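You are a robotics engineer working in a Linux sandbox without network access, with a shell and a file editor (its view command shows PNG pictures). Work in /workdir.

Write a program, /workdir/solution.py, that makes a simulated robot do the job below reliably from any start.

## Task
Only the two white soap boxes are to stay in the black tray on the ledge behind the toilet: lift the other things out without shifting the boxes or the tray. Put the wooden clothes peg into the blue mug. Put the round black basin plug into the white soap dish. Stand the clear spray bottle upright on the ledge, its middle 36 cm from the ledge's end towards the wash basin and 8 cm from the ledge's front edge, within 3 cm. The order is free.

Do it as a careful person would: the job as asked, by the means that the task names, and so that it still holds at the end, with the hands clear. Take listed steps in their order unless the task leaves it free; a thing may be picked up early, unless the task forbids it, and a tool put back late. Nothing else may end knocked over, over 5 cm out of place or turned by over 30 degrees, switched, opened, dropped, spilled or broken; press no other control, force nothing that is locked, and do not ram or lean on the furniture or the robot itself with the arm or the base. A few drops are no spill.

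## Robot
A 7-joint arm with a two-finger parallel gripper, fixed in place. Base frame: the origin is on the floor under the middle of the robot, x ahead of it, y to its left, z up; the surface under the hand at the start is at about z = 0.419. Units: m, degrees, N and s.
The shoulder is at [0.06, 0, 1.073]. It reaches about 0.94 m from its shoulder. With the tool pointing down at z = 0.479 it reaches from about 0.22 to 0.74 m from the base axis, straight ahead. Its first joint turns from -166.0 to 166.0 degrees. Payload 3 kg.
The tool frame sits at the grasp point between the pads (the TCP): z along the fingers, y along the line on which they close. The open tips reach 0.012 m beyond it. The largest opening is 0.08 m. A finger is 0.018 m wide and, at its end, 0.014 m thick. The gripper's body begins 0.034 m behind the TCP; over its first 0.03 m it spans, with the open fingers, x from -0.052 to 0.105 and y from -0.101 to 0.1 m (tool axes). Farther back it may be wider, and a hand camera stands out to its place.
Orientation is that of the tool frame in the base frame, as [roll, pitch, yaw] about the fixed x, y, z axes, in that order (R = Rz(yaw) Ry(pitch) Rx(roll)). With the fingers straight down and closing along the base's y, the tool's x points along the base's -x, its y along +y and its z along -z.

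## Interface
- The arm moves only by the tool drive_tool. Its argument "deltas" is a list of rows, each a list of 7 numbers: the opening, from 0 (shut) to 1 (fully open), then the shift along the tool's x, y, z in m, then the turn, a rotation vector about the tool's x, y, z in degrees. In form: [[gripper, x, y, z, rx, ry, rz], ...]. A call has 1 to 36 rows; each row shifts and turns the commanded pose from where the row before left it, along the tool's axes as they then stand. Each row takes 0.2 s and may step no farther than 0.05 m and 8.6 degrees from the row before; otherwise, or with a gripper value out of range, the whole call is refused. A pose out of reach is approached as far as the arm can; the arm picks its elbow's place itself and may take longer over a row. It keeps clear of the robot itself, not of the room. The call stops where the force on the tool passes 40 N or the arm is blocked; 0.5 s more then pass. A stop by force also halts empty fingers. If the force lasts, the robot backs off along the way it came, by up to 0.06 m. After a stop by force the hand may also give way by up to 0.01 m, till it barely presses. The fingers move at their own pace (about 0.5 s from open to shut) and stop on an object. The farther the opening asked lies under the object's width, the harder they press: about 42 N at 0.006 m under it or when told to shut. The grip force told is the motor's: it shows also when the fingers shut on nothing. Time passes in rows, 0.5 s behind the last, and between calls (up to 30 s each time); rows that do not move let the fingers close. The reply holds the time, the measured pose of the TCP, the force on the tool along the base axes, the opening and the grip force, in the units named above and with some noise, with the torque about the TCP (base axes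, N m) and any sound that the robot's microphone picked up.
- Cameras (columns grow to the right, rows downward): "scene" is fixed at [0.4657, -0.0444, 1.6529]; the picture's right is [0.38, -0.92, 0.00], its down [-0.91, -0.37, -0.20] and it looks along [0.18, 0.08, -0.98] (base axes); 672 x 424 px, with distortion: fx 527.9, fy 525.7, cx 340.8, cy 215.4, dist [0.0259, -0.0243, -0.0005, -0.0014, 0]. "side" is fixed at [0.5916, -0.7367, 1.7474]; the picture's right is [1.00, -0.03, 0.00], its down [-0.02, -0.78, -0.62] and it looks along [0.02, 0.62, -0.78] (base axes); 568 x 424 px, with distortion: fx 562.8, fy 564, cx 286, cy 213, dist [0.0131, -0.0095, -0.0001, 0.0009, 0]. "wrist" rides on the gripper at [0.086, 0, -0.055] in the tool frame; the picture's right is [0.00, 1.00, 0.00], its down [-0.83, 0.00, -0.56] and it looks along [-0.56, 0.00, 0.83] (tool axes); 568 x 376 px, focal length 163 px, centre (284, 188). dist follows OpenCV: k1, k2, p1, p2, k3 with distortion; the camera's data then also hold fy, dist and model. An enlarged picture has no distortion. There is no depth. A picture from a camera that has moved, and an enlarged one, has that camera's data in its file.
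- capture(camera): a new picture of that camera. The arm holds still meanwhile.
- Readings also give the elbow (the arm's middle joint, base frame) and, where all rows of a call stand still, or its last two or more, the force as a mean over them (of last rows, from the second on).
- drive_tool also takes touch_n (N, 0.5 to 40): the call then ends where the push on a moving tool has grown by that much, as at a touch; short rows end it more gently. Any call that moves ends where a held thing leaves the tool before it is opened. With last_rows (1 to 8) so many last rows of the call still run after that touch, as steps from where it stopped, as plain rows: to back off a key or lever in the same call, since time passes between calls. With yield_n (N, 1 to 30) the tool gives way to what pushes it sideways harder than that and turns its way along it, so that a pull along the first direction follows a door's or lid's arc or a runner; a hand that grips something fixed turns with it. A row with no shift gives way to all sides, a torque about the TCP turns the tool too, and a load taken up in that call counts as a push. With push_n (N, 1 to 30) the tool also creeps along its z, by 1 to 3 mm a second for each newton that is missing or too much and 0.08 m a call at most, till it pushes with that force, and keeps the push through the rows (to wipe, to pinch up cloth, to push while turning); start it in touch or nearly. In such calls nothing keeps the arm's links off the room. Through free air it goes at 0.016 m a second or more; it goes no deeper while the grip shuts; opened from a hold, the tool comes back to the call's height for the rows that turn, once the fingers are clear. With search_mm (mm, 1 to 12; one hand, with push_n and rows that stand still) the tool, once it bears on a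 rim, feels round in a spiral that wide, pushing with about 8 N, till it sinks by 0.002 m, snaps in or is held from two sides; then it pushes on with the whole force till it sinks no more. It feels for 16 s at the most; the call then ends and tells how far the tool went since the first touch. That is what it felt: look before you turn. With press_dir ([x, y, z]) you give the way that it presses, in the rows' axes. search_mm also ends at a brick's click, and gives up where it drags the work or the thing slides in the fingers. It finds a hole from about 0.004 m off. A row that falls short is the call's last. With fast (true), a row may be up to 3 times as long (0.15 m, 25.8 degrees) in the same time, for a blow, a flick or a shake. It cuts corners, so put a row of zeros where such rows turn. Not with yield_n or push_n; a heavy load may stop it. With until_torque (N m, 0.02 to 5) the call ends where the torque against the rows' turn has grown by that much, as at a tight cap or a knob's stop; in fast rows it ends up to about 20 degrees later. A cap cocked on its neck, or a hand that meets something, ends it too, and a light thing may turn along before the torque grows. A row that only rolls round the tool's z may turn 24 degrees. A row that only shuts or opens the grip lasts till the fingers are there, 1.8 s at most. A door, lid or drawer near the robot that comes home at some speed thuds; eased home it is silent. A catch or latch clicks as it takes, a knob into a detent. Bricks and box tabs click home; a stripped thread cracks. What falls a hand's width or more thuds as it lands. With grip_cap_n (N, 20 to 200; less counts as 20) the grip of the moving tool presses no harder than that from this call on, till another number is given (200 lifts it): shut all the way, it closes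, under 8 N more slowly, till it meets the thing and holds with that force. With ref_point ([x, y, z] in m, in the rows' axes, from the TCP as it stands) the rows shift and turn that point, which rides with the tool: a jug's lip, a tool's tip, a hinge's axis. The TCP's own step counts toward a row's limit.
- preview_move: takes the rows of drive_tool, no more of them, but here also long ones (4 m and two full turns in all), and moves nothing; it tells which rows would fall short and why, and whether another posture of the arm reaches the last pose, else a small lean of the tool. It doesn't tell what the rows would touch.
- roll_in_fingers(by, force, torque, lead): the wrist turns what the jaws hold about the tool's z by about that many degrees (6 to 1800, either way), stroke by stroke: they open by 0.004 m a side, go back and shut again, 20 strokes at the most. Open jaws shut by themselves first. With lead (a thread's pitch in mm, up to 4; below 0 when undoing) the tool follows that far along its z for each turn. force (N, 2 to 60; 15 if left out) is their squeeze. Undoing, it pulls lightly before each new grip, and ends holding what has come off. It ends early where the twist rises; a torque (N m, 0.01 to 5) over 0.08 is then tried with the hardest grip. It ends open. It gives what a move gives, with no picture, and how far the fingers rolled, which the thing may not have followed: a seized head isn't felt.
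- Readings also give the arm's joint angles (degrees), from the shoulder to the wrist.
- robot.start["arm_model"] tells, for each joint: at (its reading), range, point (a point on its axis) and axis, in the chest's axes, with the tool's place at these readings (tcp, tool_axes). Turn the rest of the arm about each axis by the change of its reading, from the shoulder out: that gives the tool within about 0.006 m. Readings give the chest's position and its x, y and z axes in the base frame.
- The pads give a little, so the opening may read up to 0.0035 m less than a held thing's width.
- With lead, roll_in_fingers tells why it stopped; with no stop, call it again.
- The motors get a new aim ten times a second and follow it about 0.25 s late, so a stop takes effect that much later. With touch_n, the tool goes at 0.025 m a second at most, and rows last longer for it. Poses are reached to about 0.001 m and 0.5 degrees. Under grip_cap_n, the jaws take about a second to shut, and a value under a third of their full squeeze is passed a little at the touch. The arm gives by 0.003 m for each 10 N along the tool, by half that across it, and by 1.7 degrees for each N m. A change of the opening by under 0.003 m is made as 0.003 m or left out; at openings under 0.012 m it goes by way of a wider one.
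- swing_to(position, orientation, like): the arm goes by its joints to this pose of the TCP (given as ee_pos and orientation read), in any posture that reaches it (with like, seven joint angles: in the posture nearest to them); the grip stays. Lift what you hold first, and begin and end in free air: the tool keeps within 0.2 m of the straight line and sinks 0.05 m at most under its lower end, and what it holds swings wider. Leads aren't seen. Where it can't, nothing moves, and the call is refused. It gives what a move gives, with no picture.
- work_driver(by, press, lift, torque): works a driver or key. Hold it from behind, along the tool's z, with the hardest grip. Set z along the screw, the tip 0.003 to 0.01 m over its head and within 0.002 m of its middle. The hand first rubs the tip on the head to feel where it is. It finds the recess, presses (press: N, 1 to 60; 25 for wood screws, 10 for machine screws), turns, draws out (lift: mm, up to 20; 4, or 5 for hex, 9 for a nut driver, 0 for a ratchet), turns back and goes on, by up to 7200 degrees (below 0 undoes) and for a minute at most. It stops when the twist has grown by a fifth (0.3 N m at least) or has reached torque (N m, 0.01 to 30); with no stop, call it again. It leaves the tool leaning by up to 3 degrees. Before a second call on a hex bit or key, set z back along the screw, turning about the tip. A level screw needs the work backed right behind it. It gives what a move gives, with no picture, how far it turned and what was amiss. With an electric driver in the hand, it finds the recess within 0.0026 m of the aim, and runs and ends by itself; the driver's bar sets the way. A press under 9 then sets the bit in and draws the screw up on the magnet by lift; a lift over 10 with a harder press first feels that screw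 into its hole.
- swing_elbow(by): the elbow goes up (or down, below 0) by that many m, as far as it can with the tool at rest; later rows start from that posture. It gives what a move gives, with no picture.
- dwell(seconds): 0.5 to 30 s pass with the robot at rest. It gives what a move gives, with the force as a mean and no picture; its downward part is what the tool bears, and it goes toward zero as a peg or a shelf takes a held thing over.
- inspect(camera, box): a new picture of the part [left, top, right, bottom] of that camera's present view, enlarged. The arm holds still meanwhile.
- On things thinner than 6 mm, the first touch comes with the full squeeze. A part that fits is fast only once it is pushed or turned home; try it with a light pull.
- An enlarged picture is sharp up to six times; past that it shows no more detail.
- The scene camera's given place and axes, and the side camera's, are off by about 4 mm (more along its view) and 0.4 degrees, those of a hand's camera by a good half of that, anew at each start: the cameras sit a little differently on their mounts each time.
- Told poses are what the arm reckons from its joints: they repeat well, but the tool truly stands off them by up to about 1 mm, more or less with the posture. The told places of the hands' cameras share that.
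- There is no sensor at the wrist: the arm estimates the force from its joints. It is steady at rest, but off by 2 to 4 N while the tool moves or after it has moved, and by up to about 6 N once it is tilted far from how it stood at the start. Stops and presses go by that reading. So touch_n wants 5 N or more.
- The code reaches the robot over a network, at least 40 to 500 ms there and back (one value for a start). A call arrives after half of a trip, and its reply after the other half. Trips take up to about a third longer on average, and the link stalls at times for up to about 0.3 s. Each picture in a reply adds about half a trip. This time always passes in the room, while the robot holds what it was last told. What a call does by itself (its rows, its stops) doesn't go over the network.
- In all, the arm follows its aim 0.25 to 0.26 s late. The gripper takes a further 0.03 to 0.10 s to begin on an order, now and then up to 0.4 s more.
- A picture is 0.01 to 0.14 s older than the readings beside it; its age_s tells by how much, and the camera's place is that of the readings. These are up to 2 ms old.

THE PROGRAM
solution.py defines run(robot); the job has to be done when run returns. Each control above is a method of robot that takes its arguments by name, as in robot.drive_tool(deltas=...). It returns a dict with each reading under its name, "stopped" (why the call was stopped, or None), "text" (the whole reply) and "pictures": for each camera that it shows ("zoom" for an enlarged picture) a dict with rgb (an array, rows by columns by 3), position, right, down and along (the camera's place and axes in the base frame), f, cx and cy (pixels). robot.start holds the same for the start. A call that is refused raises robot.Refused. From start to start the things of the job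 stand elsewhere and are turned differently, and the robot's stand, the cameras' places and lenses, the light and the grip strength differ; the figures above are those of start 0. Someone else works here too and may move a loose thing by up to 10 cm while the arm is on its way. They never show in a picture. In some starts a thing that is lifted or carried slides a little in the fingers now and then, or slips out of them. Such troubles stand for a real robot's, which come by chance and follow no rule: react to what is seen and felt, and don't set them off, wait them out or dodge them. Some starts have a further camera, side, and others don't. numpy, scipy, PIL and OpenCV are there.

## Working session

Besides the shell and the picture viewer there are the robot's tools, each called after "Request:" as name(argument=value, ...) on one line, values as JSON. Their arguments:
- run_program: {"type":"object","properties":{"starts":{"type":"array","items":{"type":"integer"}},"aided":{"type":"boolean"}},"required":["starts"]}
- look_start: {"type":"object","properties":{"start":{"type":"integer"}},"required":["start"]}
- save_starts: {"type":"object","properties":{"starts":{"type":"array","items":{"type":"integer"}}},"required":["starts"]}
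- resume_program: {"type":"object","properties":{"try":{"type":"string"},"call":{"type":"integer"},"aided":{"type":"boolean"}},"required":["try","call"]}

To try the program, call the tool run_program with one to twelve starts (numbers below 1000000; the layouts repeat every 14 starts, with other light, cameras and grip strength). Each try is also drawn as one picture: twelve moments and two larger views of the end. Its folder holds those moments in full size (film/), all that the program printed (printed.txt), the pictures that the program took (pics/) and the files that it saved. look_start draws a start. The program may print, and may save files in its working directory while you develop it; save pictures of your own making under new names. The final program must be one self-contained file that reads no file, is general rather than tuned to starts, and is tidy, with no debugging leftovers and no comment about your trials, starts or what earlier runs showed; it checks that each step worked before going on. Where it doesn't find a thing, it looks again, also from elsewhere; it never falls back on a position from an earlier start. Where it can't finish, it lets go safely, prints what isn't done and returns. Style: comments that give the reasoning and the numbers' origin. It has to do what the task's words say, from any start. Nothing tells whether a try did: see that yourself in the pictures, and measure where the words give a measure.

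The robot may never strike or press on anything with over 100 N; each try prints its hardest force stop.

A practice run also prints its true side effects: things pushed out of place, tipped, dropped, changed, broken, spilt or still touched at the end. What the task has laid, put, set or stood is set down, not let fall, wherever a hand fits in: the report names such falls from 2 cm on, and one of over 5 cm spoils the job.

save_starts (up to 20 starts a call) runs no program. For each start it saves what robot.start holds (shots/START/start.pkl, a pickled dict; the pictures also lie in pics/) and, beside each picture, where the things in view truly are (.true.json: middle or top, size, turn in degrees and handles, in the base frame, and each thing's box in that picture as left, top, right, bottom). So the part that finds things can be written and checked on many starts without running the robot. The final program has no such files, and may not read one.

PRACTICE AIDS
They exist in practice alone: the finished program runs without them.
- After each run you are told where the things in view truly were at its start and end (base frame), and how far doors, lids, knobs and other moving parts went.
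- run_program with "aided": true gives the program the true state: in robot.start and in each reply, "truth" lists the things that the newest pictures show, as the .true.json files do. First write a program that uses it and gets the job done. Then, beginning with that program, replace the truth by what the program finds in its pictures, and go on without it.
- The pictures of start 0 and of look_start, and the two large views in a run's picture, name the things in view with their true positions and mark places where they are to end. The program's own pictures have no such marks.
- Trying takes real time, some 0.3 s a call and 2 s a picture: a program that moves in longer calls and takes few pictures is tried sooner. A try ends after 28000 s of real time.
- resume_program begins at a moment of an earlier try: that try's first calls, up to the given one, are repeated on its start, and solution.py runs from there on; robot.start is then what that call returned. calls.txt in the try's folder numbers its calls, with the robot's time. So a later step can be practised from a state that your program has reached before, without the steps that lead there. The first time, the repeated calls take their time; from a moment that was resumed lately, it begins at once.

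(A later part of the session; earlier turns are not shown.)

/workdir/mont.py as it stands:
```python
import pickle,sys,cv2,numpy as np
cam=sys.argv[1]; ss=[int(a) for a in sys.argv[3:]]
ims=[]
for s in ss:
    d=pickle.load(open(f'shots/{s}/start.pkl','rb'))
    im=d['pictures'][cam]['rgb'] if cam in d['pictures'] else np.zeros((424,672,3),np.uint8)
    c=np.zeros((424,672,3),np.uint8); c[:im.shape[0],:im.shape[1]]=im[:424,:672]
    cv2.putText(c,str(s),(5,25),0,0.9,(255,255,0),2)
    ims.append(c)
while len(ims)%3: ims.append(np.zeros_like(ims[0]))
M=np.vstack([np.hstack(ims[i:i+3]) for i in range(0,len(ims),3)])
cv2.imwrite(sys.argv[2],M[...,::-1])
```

View /workdir/v/a.png

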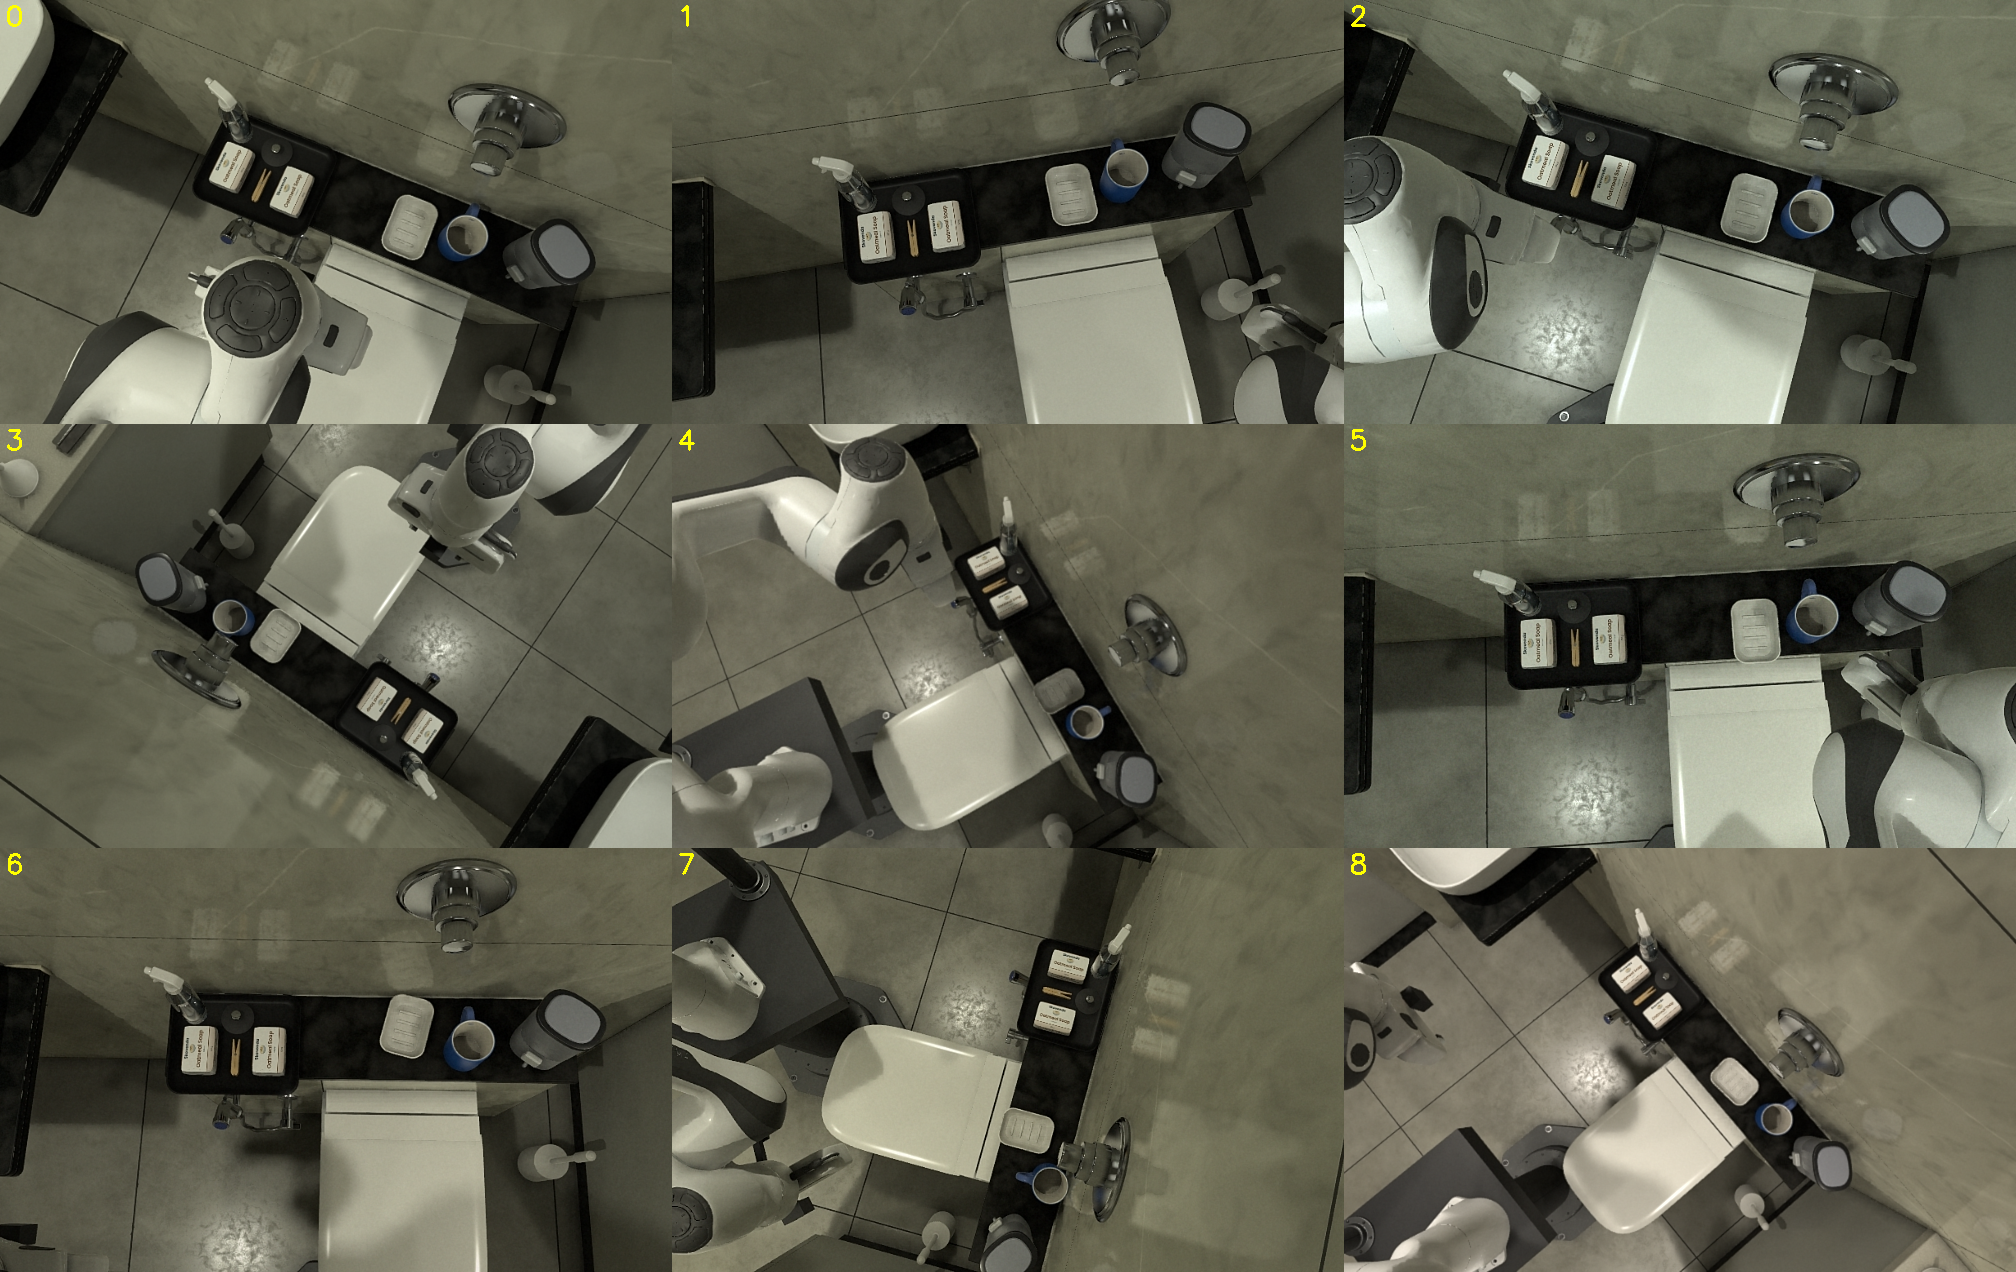

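View /workdir/v/b.png

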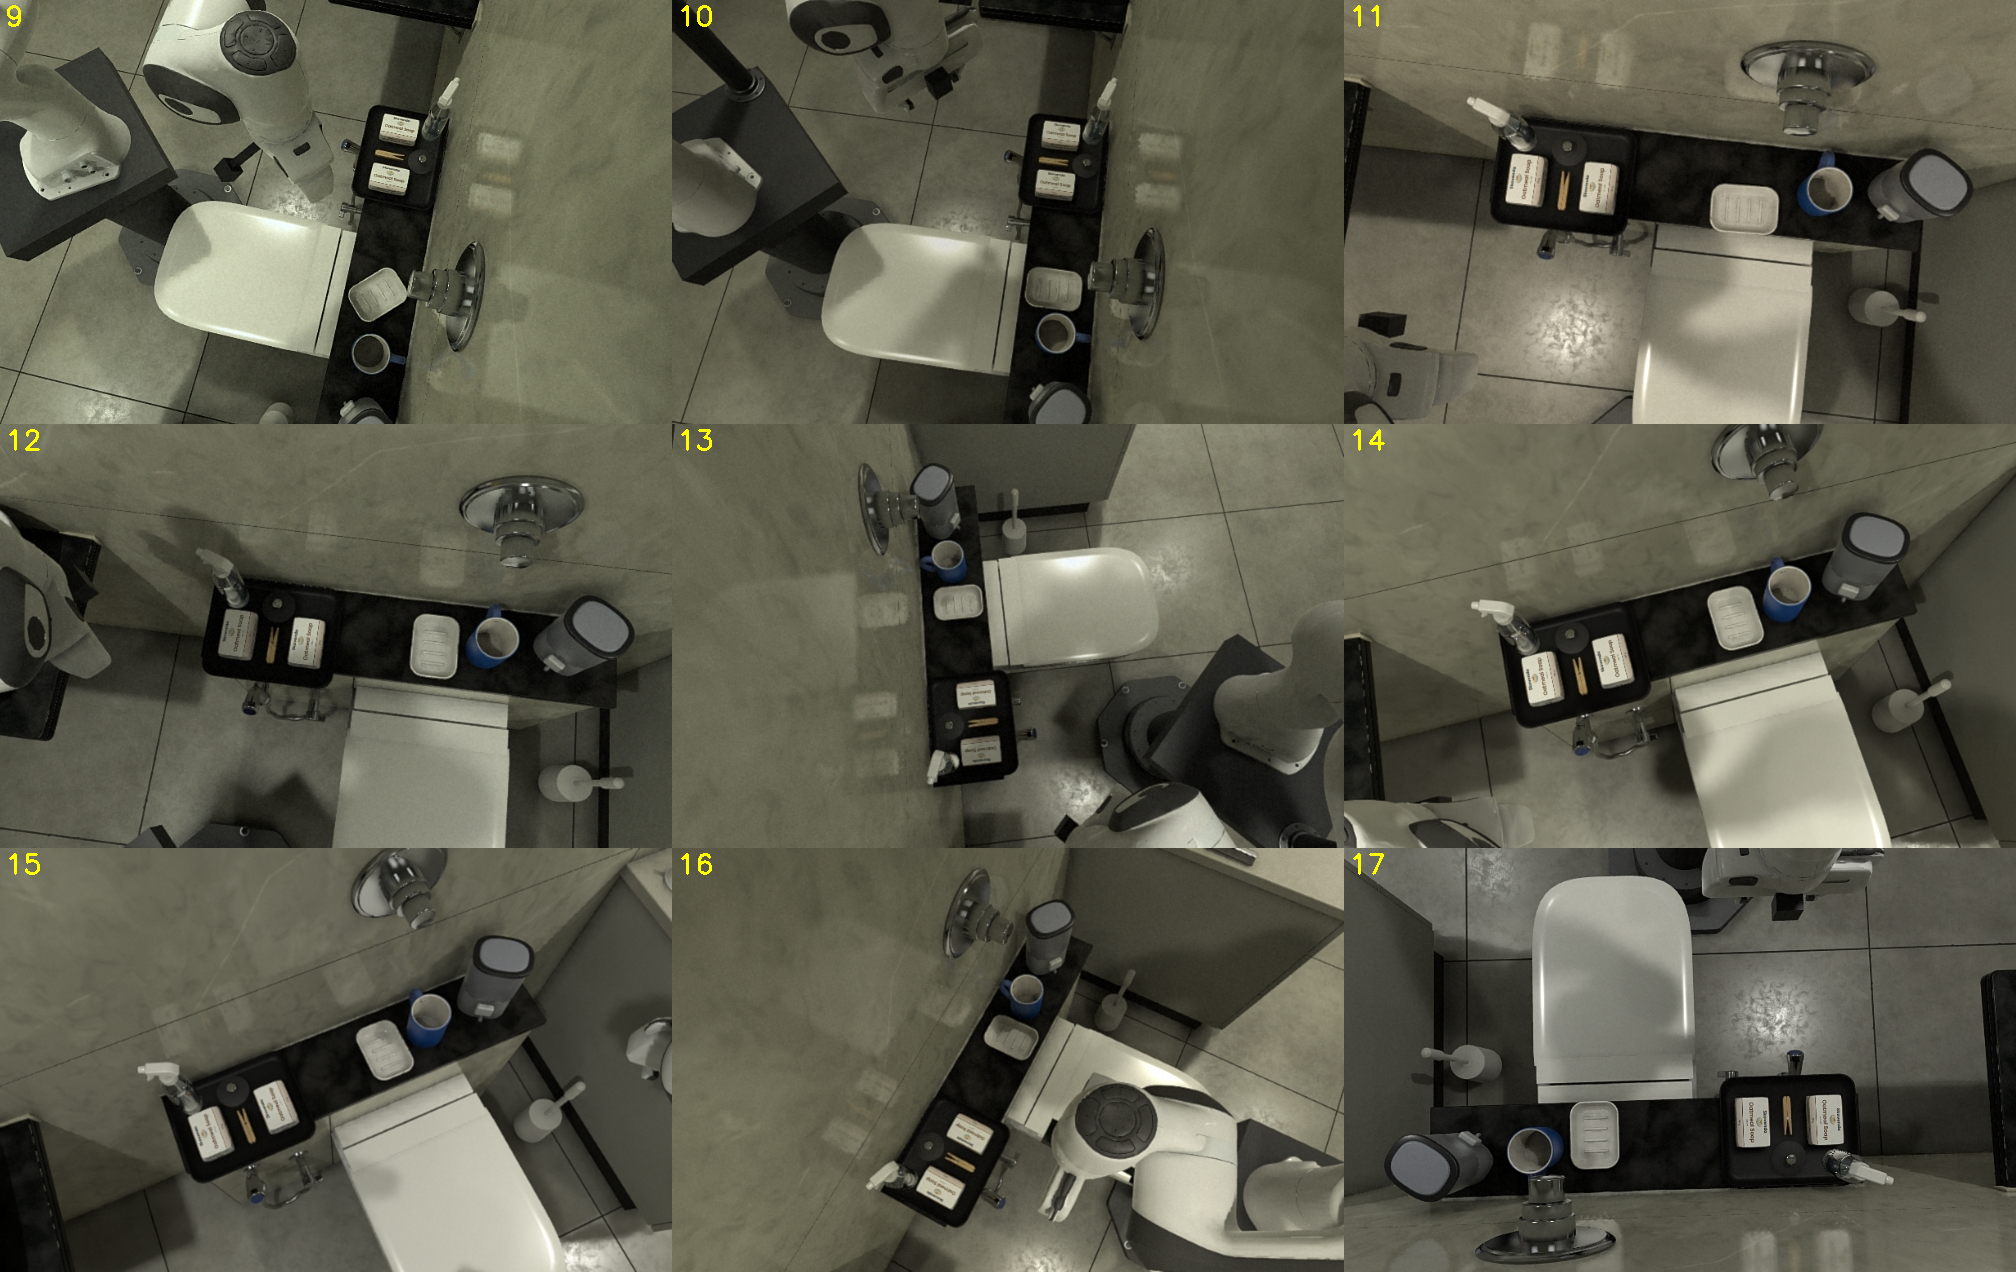

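```bash
cd /workdir; python3 - <<'E'
import pickle,numpy as np
from scipy.spatial.transform import Rotation as Rot
np.set_printoptions(precision=3,suppress=True,linewidth=200)
for s in range(20):
    d=pickle.load(open(f'shots/{s}/start.pkl','rb'))
    R=Rot.from_euler('xyz',d['orientation'],degrees=True).as_matrix()
    w=d['pictures']['wrist']
    print(s,R.T@(w['position']-d['ee_pos']),R.T@w['along'],w['f'],'scene',d['pictures']['scene']['position'],d['pictures']['scene']['along'],'side',d['pictures']['side']['position'],d['pictures']['side']['along'], d['joint angles'])
E
python3 mont.py side v/a.png 1 2 3 4 5 7 8 9 12
```

```text
0 [ 0.086 -0.001 -0.055] [-0.562  0.     0.827] 162.6 scene [ 0.466 -0.044  1.653] [ 0.184  0.076 -0.98 ] side [ 0.592 -0.737  1.747] [ 0.018  0.624 -0.781] [2.8, -20.5, 0.0, 152.9, 0.0, 47.6, 2.8]
1 [ 0.086 -0.001 -0.055] [-0.563 -0.001  0.827] 162.6 scene [0.24  0.332 1.66 ] [ 0.238  0.171 -0.956] side [ 0.642 -0.167  1.398] [-0.166  0.74  -0.652] [8.4, -9.8, -0.1, 152.8, -0.1, 37.0, 8.3]
2 [ 0.086  0.001 -0.055] [-0.563 -0.     0.827] 162.6 scene [ 0.497 -0.037  1.658] [ 0.15   0.043 -0.988] side [ 0.465 -0.637  1.341] [ 0.187  0.745 -0.64 ] [24.2, 0.9, 1.0, 134.2, 0.0, 44.8, 25.3]
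3 [ 0.086 -0.001 -0.055] [-0.562 -0.     0.827] 162.6 scene [ 0.751 -0.02   1.669] [-0.043 -0.03  -0.999] side [ 0.357 -0.654  1.305] [ 0.494  0.645 -0.583] [-0.1, -9.7, -0.7, 149.9, -0.2, 39.8, -0.6]
4 [ 0.085  0.001 -0.055] [-0.562 -0.001  0.827] 162.6 scene [ 0.503 -0.122  1.637] [ 0.114  0.21  -0.971] side [-0.169  0.801  1.399] [ 0.645 -0.599 -0.474] [23.6, -0.1, 1.8, 133.7, 0.0, 46.4, 25.4]
5 [ 0.085  0.    -0.055] [-0.563 -0.002  0.826] 162.6 scene [0.353 0.373 1.662] [ 0.109  0.096 -0.99 ] side [-0.202  0.868  1.763] [ 0.529 -0.343 -0.776] [19.1, 0.0, 1.4, 135.0, 0.2, 45.0, 20.7]
6 [ 0.085  0.    -0.055] [-0.562  0.001  0.827] 162.6 scene [0.408 0.005 1.684] [ 0.223  0.004 -0.975] side [ 0.043 -0.638  1.708] [ 0.47   0.525 -0.71 ] [54.8, -6.9, 0.1, 145.4, 0.0, 41.6, 54.9]
7 [ 0.086  0.001 -0.055] [-0.56   0.002  0.828] 162.6 scene [0.553 0.413 1.665] [-0.102  0.058 -0.993] side [ 1.098 -0.141  1.636] [-0.506  0.481 -0.716] [7.3, -4.6, 1.1, 151.1, 0.1, 33.6, 8.3]
8 [ 0.085 -0.001 -0.055] [-0.562 -0.     0.827] 162.6 scene [ 0.62  -0.067  1.693] [ 0.055  0.066 -0.996] side [ 0.249 -0.617  1.33 ] [ 0.474  0.656 -0.587] [52.3, -6.2, 0.1, 145.7, 0.0, 40.7, 52.3]
9 [ 0.085  0.001 -0.055] [-0.563 -0.     0.827] 162.6 scene [ 0.293 -0.608  1.625] [ 0.134  0.211 -0.968] side [-0.499 -0.613  1.541] [ 0.753  0.129 -0.645] [-45.3, -7.0, -2.5, 142.0, -0.4, 45.0, -47.5]
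10 [ 0.086  0.    -0.055] [-0.563  0.001  0.827] 162.6 scene [0.667 0.292 1.615] [-0.251  0.189 -0.949] side [ 0.525 -0.528  1.478] [-0.047  0.835 -0.549] [65.8, -3.6, 1.9, 138.8, 0.1, 44.8, 67.6]
11 [ 0.087 -0.    -0.055] [-0.563  0.001  0.827] 162.6 scene [ 0.591 -0.023  1.658] [ 0.092  0.01  -0.996] side [0.627 0.718 1.787] [ 0.032 -0.592 -0.805] [35.4, -1.6, 0.4, 136.2, 0.0, 45.4, 35.7]
12 [ 0.086  0.001 -0.055] [-0.563 -0.     0.827] 162.6 scene [0.441 0.085 1.679] [ 0.15   0.194 -0.969] side [ 1.001 -0.352  1.315] [-0.479  0.653 -0.586] [62.7, 4.4, 0.9, 131.2, -0.1, 44.4, 63.7]
13 [ 0.086 -0.001 -0.055] [-0.563 -0.001  0.827] 162.6 scene [0.396 0.386 1.68 ] [ 0.162 -0.2   -0.966] side [ 0.661 -0.714  1.609] [-0.067  0.765 -0.64 ] [66.9, -3.8, 2.0, 145.3, 0.2, 38.4, 68.7]
14 [ 0.086  0.    -0.056] [-0.563 -0.001  0.826] 162.6 scene [0.349 0.093 1.643] [ 0.305 -0.081 -0.949] side [0.187 1.027 1.406] [ 0.394 -0.783 -0.481] [44.9, 4.7, 1.7, 138.2, -0.2, 37.1, 46.7]
15 [ 0.086 -0.001 -0.055] [-0.561  0.001  0.828] 162.6 scene [0.16  0.377 1.631] [ 0.344  0.132 -0.93 ] side [ 0.849 -0.143  1.336] [-0.461  0.65  -0.604] [4.8, -0.7, 0.4, 137.2, 0.0, 43.5, 5.1]
16 [ 0.085 -0.001 -0.055] [-0.561  0.     0.828] 162.6 scene [0.519 0.234 1.637] [ 0.135 -0.262 -0.956] side [ 0.498 -0.639  1.345] [ 0.148  0.748 -0.647] [17.1, -10.6, 0.7, 148.3, 0.2, 42.3, 17.6]
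17 [ 0.085  0.    -0.055] [-0.563  0.     0.826] 162.6 scene [ 0.751 -0.031  1.673] [-0.077  0.003 -0.997] side [0.261 0.942 1.426] [ 0.417 -0.762 -0.495] [13.8, -9.2, 0.4, 151.3, 0.0, 38.0, 14.3]
18 [ 0.086  0.001 -0.055] [-0.563 -0.001  0.827] 162.6 scene [ 0.658 -0.212  1.615] [-0.09   0.278 -0.956] side [ 0.231 -0.513  1.316] [ 0.453  0.653 -0.606] [22.8, -1.5, 0.4, 150.8, 0.0, 30.8, 23.1]
19 [ 0.086  0.001 -0.055] [-0.562  0.001  0.827] 162.6 scene [0.554 0.392 1.652] [-0.155  0.03  -0.987] side [ 0.484 -0.28   1.272] [-0.053  0.832 -0.552] [58.2, -10.9, 0.7, 147.3, 0.2, 43.6, 58.7]
```

View /workdir/v/a.png

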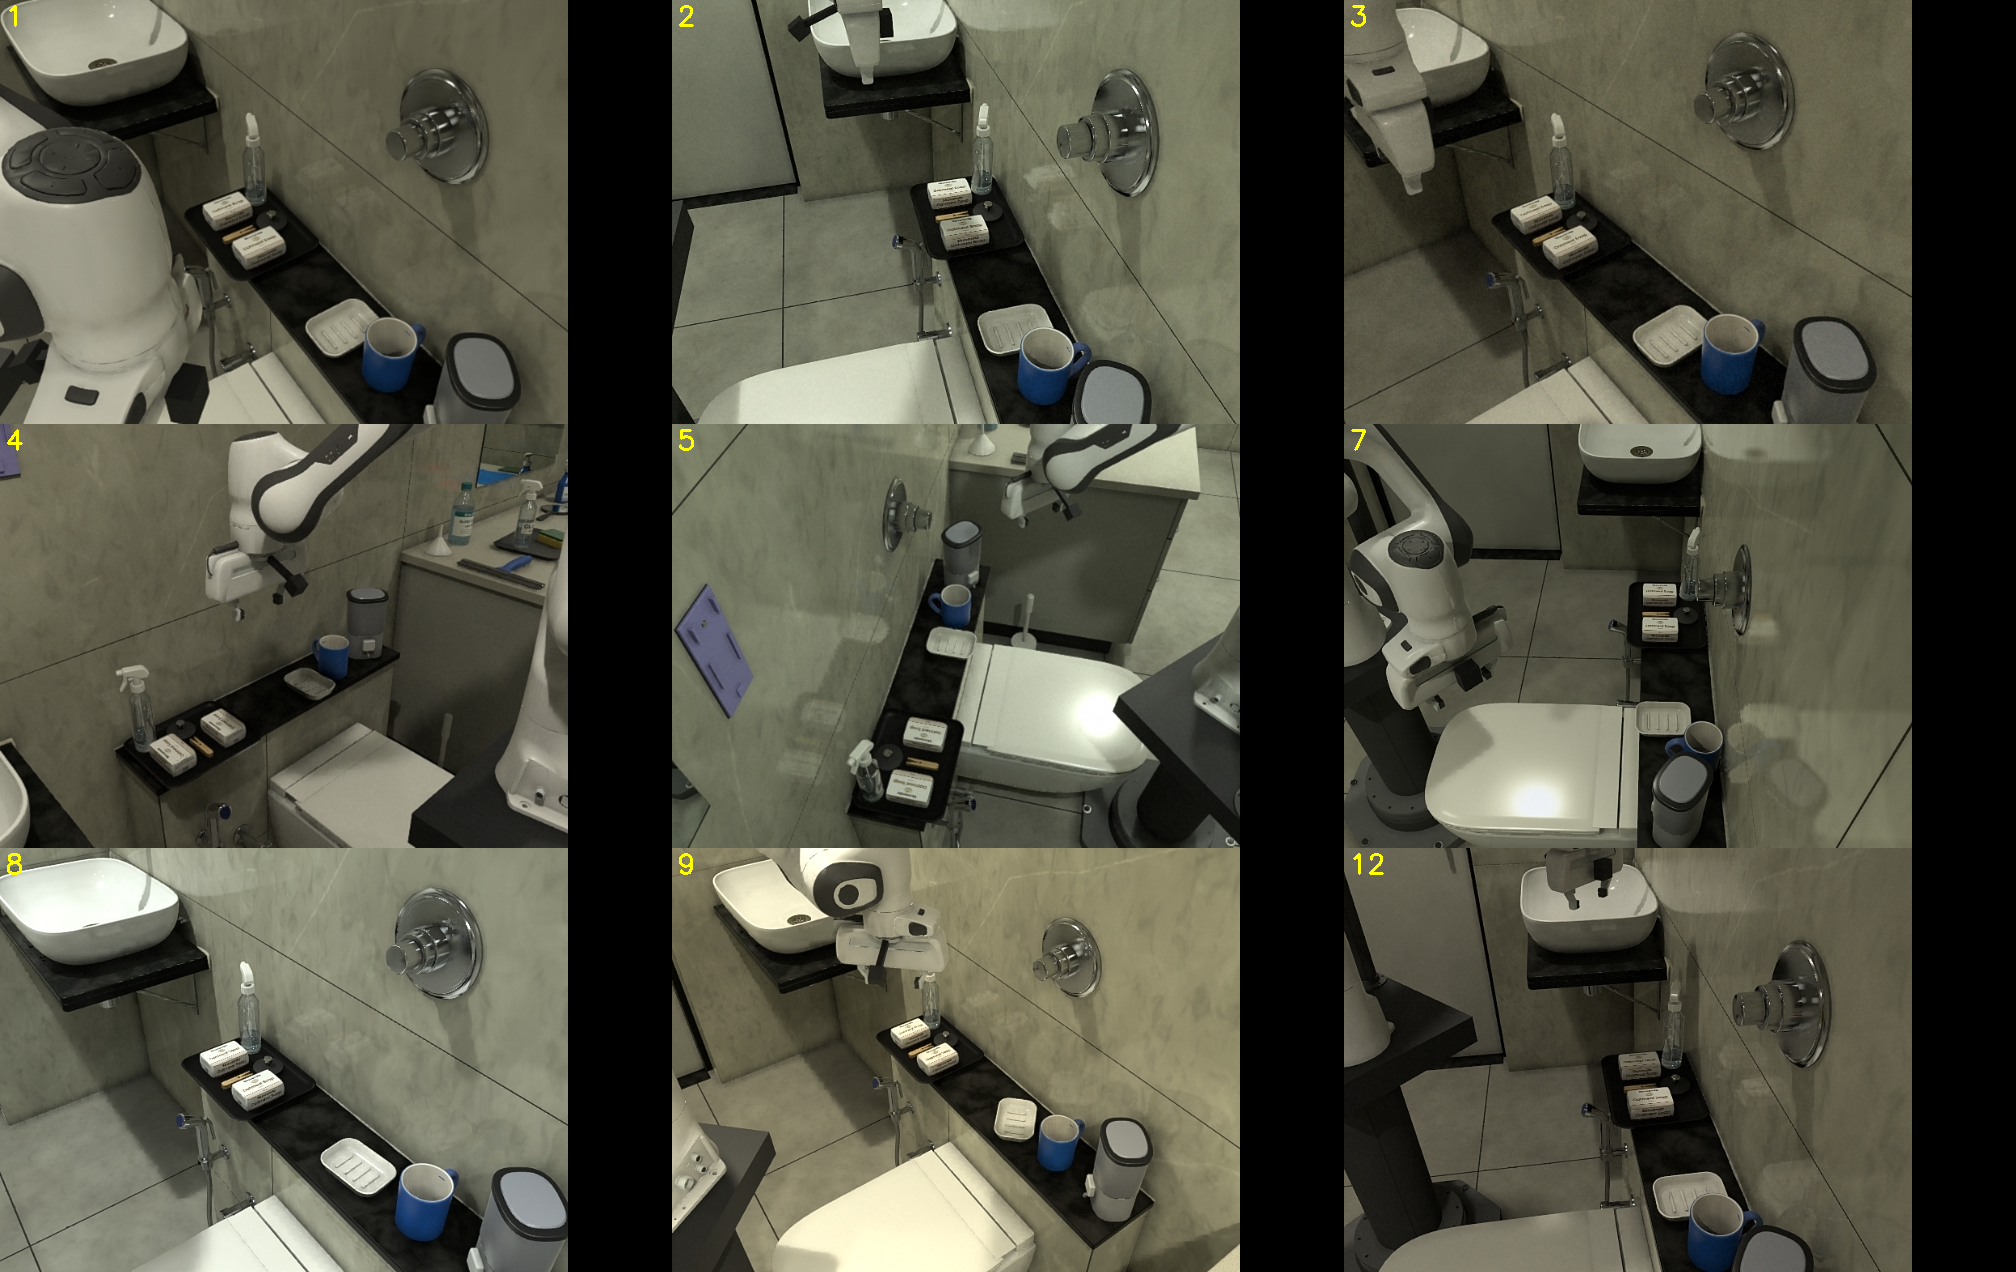

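```bash
cd /workdir; cat > lib0.py <<'E'
import numpy as np, cv2, pickle
from scipy.spatial.transform import Rotation as Rot
np.set_printoptions(precision=4,suppress=True,linewidth=200)
def rot(r): return Rot.from_euler('xyz',r['orientation'],degrees=True).as_matrix()
def proj(c,P):
    P=np.atleast_2d(P)-c['position']
    z=P@c['along']; x=P@c['right']/z; y=P@c['down']/z
    if c.get('dist') is not None:
        k1,k2,p1,p2,k3=c['dist']; r2=x*x+y*y; g=1+k1*r2+k2*r2**2+k3*r2**3
        x,y=x*g+2*p1*x*y+p2*(r2+2*x*x), y*g+p1*(r2+2*y*y)+2*p2*x*y
    return np.stack([c['f']*x+c['cx'],c.get('fy',c['f'])*y+c['cy']],1)
def rows_to(p0,R0,p1,R1,g,step=0.04,turn=7):
    rv=Rot.from_matrix(R0.T@R1).as_rotvec()
    n=max(1,int(np.ceil(max(np.linalg.norm(p1-p0)/step,np.degrees(np.linalg.norm(rv))/turn))))
    rows=[];R=R0
    for i in range(n):
        rows.append([g,*map(float,R.T@(p1-p0)/n),*map(float,np.degrees(rv/n))])
        R=R@Rot.from_rotvec(rv/n).as_matrix()
    return rows
def tool(yaw,tilt):
    return Rot.from_euler('z',yaw,degrees=True).as_matrix()@Rot.from_euler('y',-tilt,degrees=True).as_matrix()@np.diag([-1.,1,-1])
class A:
    def __init__(s,robot): s.robot=robot; s.r=robot.start
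    def go(s,p,R,g=1,**k):
        s.r=s.robot.drive_tool(deltas=rows_to(np.array(s.r['ee_pos']),rot(s.r),np.array(p,float),R,g),**k)
        print('go',np.array(p),'->',s.r['ee_pos'],s.r['orientation'],s.r['stopped'],s.r['joint angles'],s.r['time'],list(s.r.get('pictures',{})))
        return s.r
    def zoom(s,cam,P,half,name):
        c=s.robot.start['pictures'][cam] if cam!='wrist' else s.robot.capture(camera='wrist')['pictures']['wrist']
        u,v=proj(c,P)[0]
        H,W=c['rgb'].shape[:2]
        b=[int(max(0,u-half)),int(max(0,v-half*.7)),int(min(W,u+half)),int(min(H,v+half*.7))]
        r=s.robot.inspect(camera=cam,box=b)
        z=r['pictures']['zoom']; print(name,b,z['rgb'].shape,{k:v for k,v in z.items() if k!='rgb'},r['time'])
        pickle.dump(z,open(name+'.pkl','wb'))
        return r
E
cat lib0.py > solution.py; cat >> solution.py <<'E'
def run(robot):
    a=A(robot)
    r=a.zoom('scene',[0.7,0.22,0.62],90,'tray'); print(r['text'])
    a.zoom('scene',[0.745,0.215,0.61],30,'plug')
    a.zoom('side',[0.755,0.3,0.69],70,'bottle')
    a.zoom('side',[0.745,0.215,0.61],35,'plugside')
    r=a.go([0.55,-0.1,0.85],tool(0,0)); print(r['text'])
    a.zoom('side',[0.55,-0.1,0.97],150,'hand')
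    a.go([0.55,0.0,0.85],tool(0,45))
    a.zoom('side',[0.5,0,0.92],150,'hand45')
    a.go([0.62,0.2,0.76],tool(0,30))
    a.zoom('wrist',[0.72,0.22,0.62],100,'w1')
    a.go([0.62,0.2,0.72],tool(0,10))
    a.zoom('wrist',[0.745,0.215,0.61],40,'w2')
    a.zoom('wrist',[0.665,0.211,0.6],50,'w3')
    r=robot.preview_move(deltas=[[1,-0.2,0,0.1,0,0,0],[1,-0.1,0,0,0,0,0]]); print(r)
E
```

```text
(no output)
```

Request:
run_program(starts=[2])

```text
start 2: the program crashed; ended at 0 s after 1 calls; force stops 0; side effects: none; picture: runs/002_start2/film.png
truly, at the start (base frame, m): clothes peg middle [0.665, 0.211, 0.598], turned 0.0 degrees; mug middle [0.728, -0.209, 0.636], turned 0.0 degrees; plain spray bottle middle [0.755, 0.3, 0.675], turned -110.0 degrees; toilet ledge top [0.713, -0.11, 0.589], turned -90.0 degrees; basin plug middle [0.745, 0.215, 0.608], turned -90.0 degrees; soap dish middle [0.7, -0.109, 0.601], turned 0.0 degrees; plain spray head middle [0.757, 0.305, 0.699], turned -110.0 degrees; plain spray trigger middle [0.764, 0.323, 0.767], turned to -0.0 degrees (shut 0.0, open 22.0); soap box middle [0.675, 0.282, 0.61], turned 0.0 degrees; beige jaw middle [0.661, 0.219, 0.598], turned to -0.0 degrees (shut 0.0, open 16.0); soap box middle [0.675, 0.148, 0.61], turned 0.0 degrees; tray middle [0.692, 0.217, 0.597], turned -90.0 degrees; flush button middle [0.735, -0.14, 0.998], slid to -0.0 (shut 0.0, open 0.012)
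truly, at the end (base frame, m): clothes peg middle [0.665, 0.211, 0.598], turned 0.0 degrees; mug middle [0.728, -0.209, 0.636], turned 0.0 degrees; plain spray bottle middle [0.755, 0.3, 0.675], turned -110.0 degrees; toilet ledge top [0.713, -0.11, 0.589], turned -90.0 degrees; basin plug middle [0.745, 0.215, 0.608], turned -90.0 degrees; soap dish middle [0.7, -0.109, 0.601], turned 0.0 degrees; plain spray head middle [0.757, 0.305, 0.699], turned -110.0 degrees; plain spray trigger middle [0.764, 0.323, 0.767], turned to -0.0 degrees (shut 0.0, open 22.0); soap box middle [0.675, 0.282, 0.61], turned 0.0 degrees; beige jaw middle [0.661, 0.219, 0.598], turned to -0.0 degrees (shut 0.0, open 16.0); soap box middle [0.675, 0.148, 0.61], turned 0.0 degrees; tray middle [0.692, 0.217, 0.597], turned -90.0 degrees; flush button middle [0.735, -0.14, 0.998], slid to -0.0 (shut 0.0, open 0.012)
truly, parts that move: plain spray trigger turns from 0 (shut) to 22 (open) degrees: -0 at the start, -0 to -0 on the way, -0 at the end; beige jaw turns from 0 (shut) to 16 (open) degrees: -0 at the start, -0 to -0 on the way, -0 at the end; flush button slides from 0 (shut) to 12 (open) mm: -0 at the start, -0 to -0 on the way, -0 at the end
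Traceback (most recent call last):
  File "solution.py", line 39, in run
    r=a.zoom('scene',[0.7,0.22,0.62],90,'tray'); print(r['text'])
  File "solution.py", line 34, in zoom
    z=r['pictures']['zoom']; print(name,b,z['rgb'].shape,{k:v for k,v in z.items() if k!='rgb'},r['time'])
                                                                                                ~^^^^^^^^
KeyError: 'time'
```

```bash
cd /workdir; sed -i "s/,r\['time'\])\$/,r.get('time'))/" lib0.py solution.py; grep -n "time" lib0.py
```

```text
26:        print('go',np.array(p),'->',s.r['ee_pos'],s.r['orientation'],s.r['stopped'],s.r['joint angles'],s.r['time'],list(s.r.get('pictures',{})))
34:        z=r['pictures']['zoom']; print(name,b,z['rgb'].shape,{k:v for k,v in z.items() if k!='rgb'},r.get('time'))
```

Request:
run_program(starts=[2], aided=true)

```text
start 2: the program ran to its end; ended at 13 s after 17 calls; force stops 0; side effects: none; picture: runs/003_start2/film.png
truly, at the start (base frame, m): clothes peg middle [0.665, 0.211, 0.598], turned 0.0 degrees; mug middle [0.728, -0.209, 0.636], turned 0.0 degrees; plain spray bottle middle [0.755, 0.3, 0.675], turned -110.0 degrees; toilet ledge top [0.713, -0.11, 0.589], turned -90.0 degrees; basin plug middle [0.745, 0.215, 0.608], turned -90.0 degrees; soap dish middle [0.7, -0.109, 0.601], turned 0.0 degrees; plain spray head middle [0.757, 0.305, 0.699], turned -110.0 degrees; plain spray trigger middle [0.764, 0.323, 0.767], turned to -0.0 degrees (shut 0.0, open 22.0); soap box middle [0.675, 0.282, 0.61], turned 0.0 degrees; beige jaw middle [0.661, 0.219, 0.598], turned to -0.0 degrees (shut 0.0, open 16.0); soap box middle [0.675, 0.148, 0.61], turned 0.0 degrees; tray middle [0.692, 0.217, 0.597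], turned -90.0 degrees; flush button middle [0.735, -0.14, 0.998], slid to -0.0 (shut 0.0, open 0.012)
truly, at the end (base frame, m): clothes peg middle [0.665, 0.211, 0.598], turned 0.0 degrees; mug middle [0.728, -0.209, 0.636], turned 0.0 degrees; plain spray bottle middle [0.755, 0.3, 0.675], turned -110.0 degrees; toilet ledge top [0.713, -0.11, 0.589], turned -90.0 degrees; basin plug middle [0.745, 0.215, 0.608], turned -90.0 degrees; soap dish middle [0.7, -0.109, 0.601], turned 0.0 degrees; beige jaw middle [0.661, 0.219, 0.598], turned to -0.0 degrees (shut 0.0, open 16.0); soap box middle [0.675, 0.148, 0.61], turned 0.0 degrees; tray middle [0.692, 0.217, 0.597], turned -90.0 degrees; soap box middle [0.675, 0.282, 0.61], turned 0.0 degrees; plain spray head middle [0.757, 0.305, 0.699], turned -110.0 degrees; hand spray trigger middle [0.61, 0.252, 0.465], turned to -0.0 degrees (shut 0.0, open 10.0); hand spray middle [0.568, 0.252, 0.445], turned -90.0 degrees; angle valve knob middle [0.568, 0.137, 0.3], turned to 90.0 degrees (shut 0.0, open 90.0)
truly, parts that move: plain spray trigger turns from 0 (shut) to 22 (open) degrees: -0 at the start, -0 to -0 on the way, -0 at the end; beige jaw turns from 0 (shut) to 16 (open) degrees: -0 at the start, -0 to -0 on the way, -0 at the end; flush button slides from 0 (shut) to 12 (open) mm: -0 at the start, -0 to -0 on the way, -0 at the end; dispenser key slides from 0 (shut) to 8 (open) mm: -0 at the start, -0 to -0 on the way, -0 at the end; hand spray trigger turns from 0 (shut) to 10 (open) degrees: -0 at the start, -0 to -0 on the way, -0 at the end; angle valve knob turns from 0 (shut) to 90 (open) degrees: 90 at the start, 90 to 90 on the way, 90 at the end
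: None, 'text': 'would fall short: row 2 (row 2: joint 2 at its end (1 is at the shoulder); short by 0.097 m and 0.0 degrees; no clear posture reaches the last pose from here)', 'would fall short': 'row 2 (row 2: joint 2 at its end (1 is at the shoulder); short by 0.097 m and 0.0 degrees; no clear posture reaches the last pose from here)', 'truth': [{'name': 'clothes peg', 'centre': [0.665, 0.211, 0.598], 'size': [0.072, 0.007, 0.01], 'yaw': 0.0, 'tilt': 0, 'foot_top_z': [0.593, 0.603]}, {'name': 'mug', 'centre': [0.728, -0.209, 0.636], 'size': [0.116, 0.078, 0.095], 'yaw': 0.0, 'tilt': 0, 'foot_top_z': [0.589, 0.684], 'handles': [[0.781, -0.209, 0.644]]}, {'name': 'plain spray bottle', 'centre': [0.755, 0.3, 0.675], 'size': [0.048, 0.047, 0.164], 'yaw': -110.0, 'tilt': 0, 'foot_top_z': [0.593, 0.757]}, {'name': 'toilet ledge', 'top': [0.713, -0.11, 0.589], 'size': [0.34, 0.14], 'yaw': -90.0}, {'name': 'basin plug', 'centre': [0.745, 0.215, 0.608], 'size': [0.066, 0.066, 0.03], 'yaw': -90.0, 'tilt': 0, 'foot_top_z': [0.593, 0.623]}, {'name': 'soap dish', 'centre': [0.7, -0.109, 0.601], 'size': [0.125, 0.09, 0.024], 'yaw': 0.0, 'tilt': 0, 'foot_top_z': [0.589, 0.613]}, {'name': 'beige jaw', 'centre': [0.661, 0.219, 0.598], 'moves': 'turns', 'axis': [0.0, 0.0, -1.0], 'pivot': [0.67, 0.215, 0.598], 'now': -0.0, 'shut_open': [0.0, 16.0]}, {'name': 'soap box', 'centre': [0.675, 0.148, 0.61], 'size': [0.092, 0.062, 0.034], 'yaw': 0.0, 'tilt': 0, 'foot_top_z': [0.593, 0.627]}, {'name': 'tray', 'centre': [0.692, 0.217, 0.597], 'size': [0.255, 0.205, 0.016], 'yaw': -90.0, 'tilt': 0, 'foot_top_z': [0.589, 0.605]}, {'name': 'soap box', 'centre': [0.675, 0.282, 0.61], 'size': [0.092, 0.062, 0.034], 'yaw': 0.0, 'tilt': 0, 'foot_top_z': [0.593, 0.627]}, {'name': 'plain spray head', 'centre':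 [0.757, 0.305, 0.699], 'size': [0.064, 0.028, 0.197], 'yaw': -110.0, 'tilt': 0, 'foot_top_z': [0.601, 0.798]}, {'name': 'hand spray trigger', 'centre': [0.61, 0.252, 0.465], 'handles': [[0.619, 0.252, 0.443]], 'moves': 'turns', 'axis': [0.0, 1.0, 0.0], 'pivot': [0.599, 0.252, 0.499], 'now': -0.0, 'shut_open': [0.0, 10.0]}, {'name': 'hand spray', 'centre': [0.568, 0.252, 0.445], 'size': [0.035, 0.072, 0.183], 'yaw': -90.0, 'tilt': 0, 'foot_top_z': [0.354, 0.537]}, {'name': 'angle valve knob', 'centre': [0.568, 0.137, 0.3], 'handles': [[0.567, 0.14, 0.3]], 'moves': 'turns', 'axis': [-1.0, 0.0, 0.0], 'pivot': [0.569, 0.14, 0.3], 'now': 90.0, 'shut_open': [0.0, 90.0]}], 'pictures': {}}
```

```bash
cd /workdir; cat > grid.py <<'E'
import sys,cv2,numpy as np
out=sys.argv[1]; n=int(sys.argv[2]); ims=[cv2.imread(f) for f in sys.argv[3:]]
H=max(i.shape[0] for i in ims); W=max(i.shape[1] for i in ims)
cs=[]
for i,f in zip(ims,sys.argv[3:]):
    c=np.zeros((H,W,3),np.uint8); c[:i.shape[0],:i.shape[1]]=i; cv2.putText(c,f[-28:],(3,14),0,0.45,(0,255,255),1); cs.append(c)
while len(cs)%n: cs.append(np.zeros_like(cs[0]))
cv2.imwrite(out,np.vstack([np.hstack(cs[i:i+n]) for i in range(0,len(cs),n)]))
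E
P=runs/003_start2/pics; python3 grid.py v/a.png 3 $P/00[123469]_zoom.png $P/012_zoom.png $P/015_zoom.png $P/017_zoom.png
```

```text
(no output)
```

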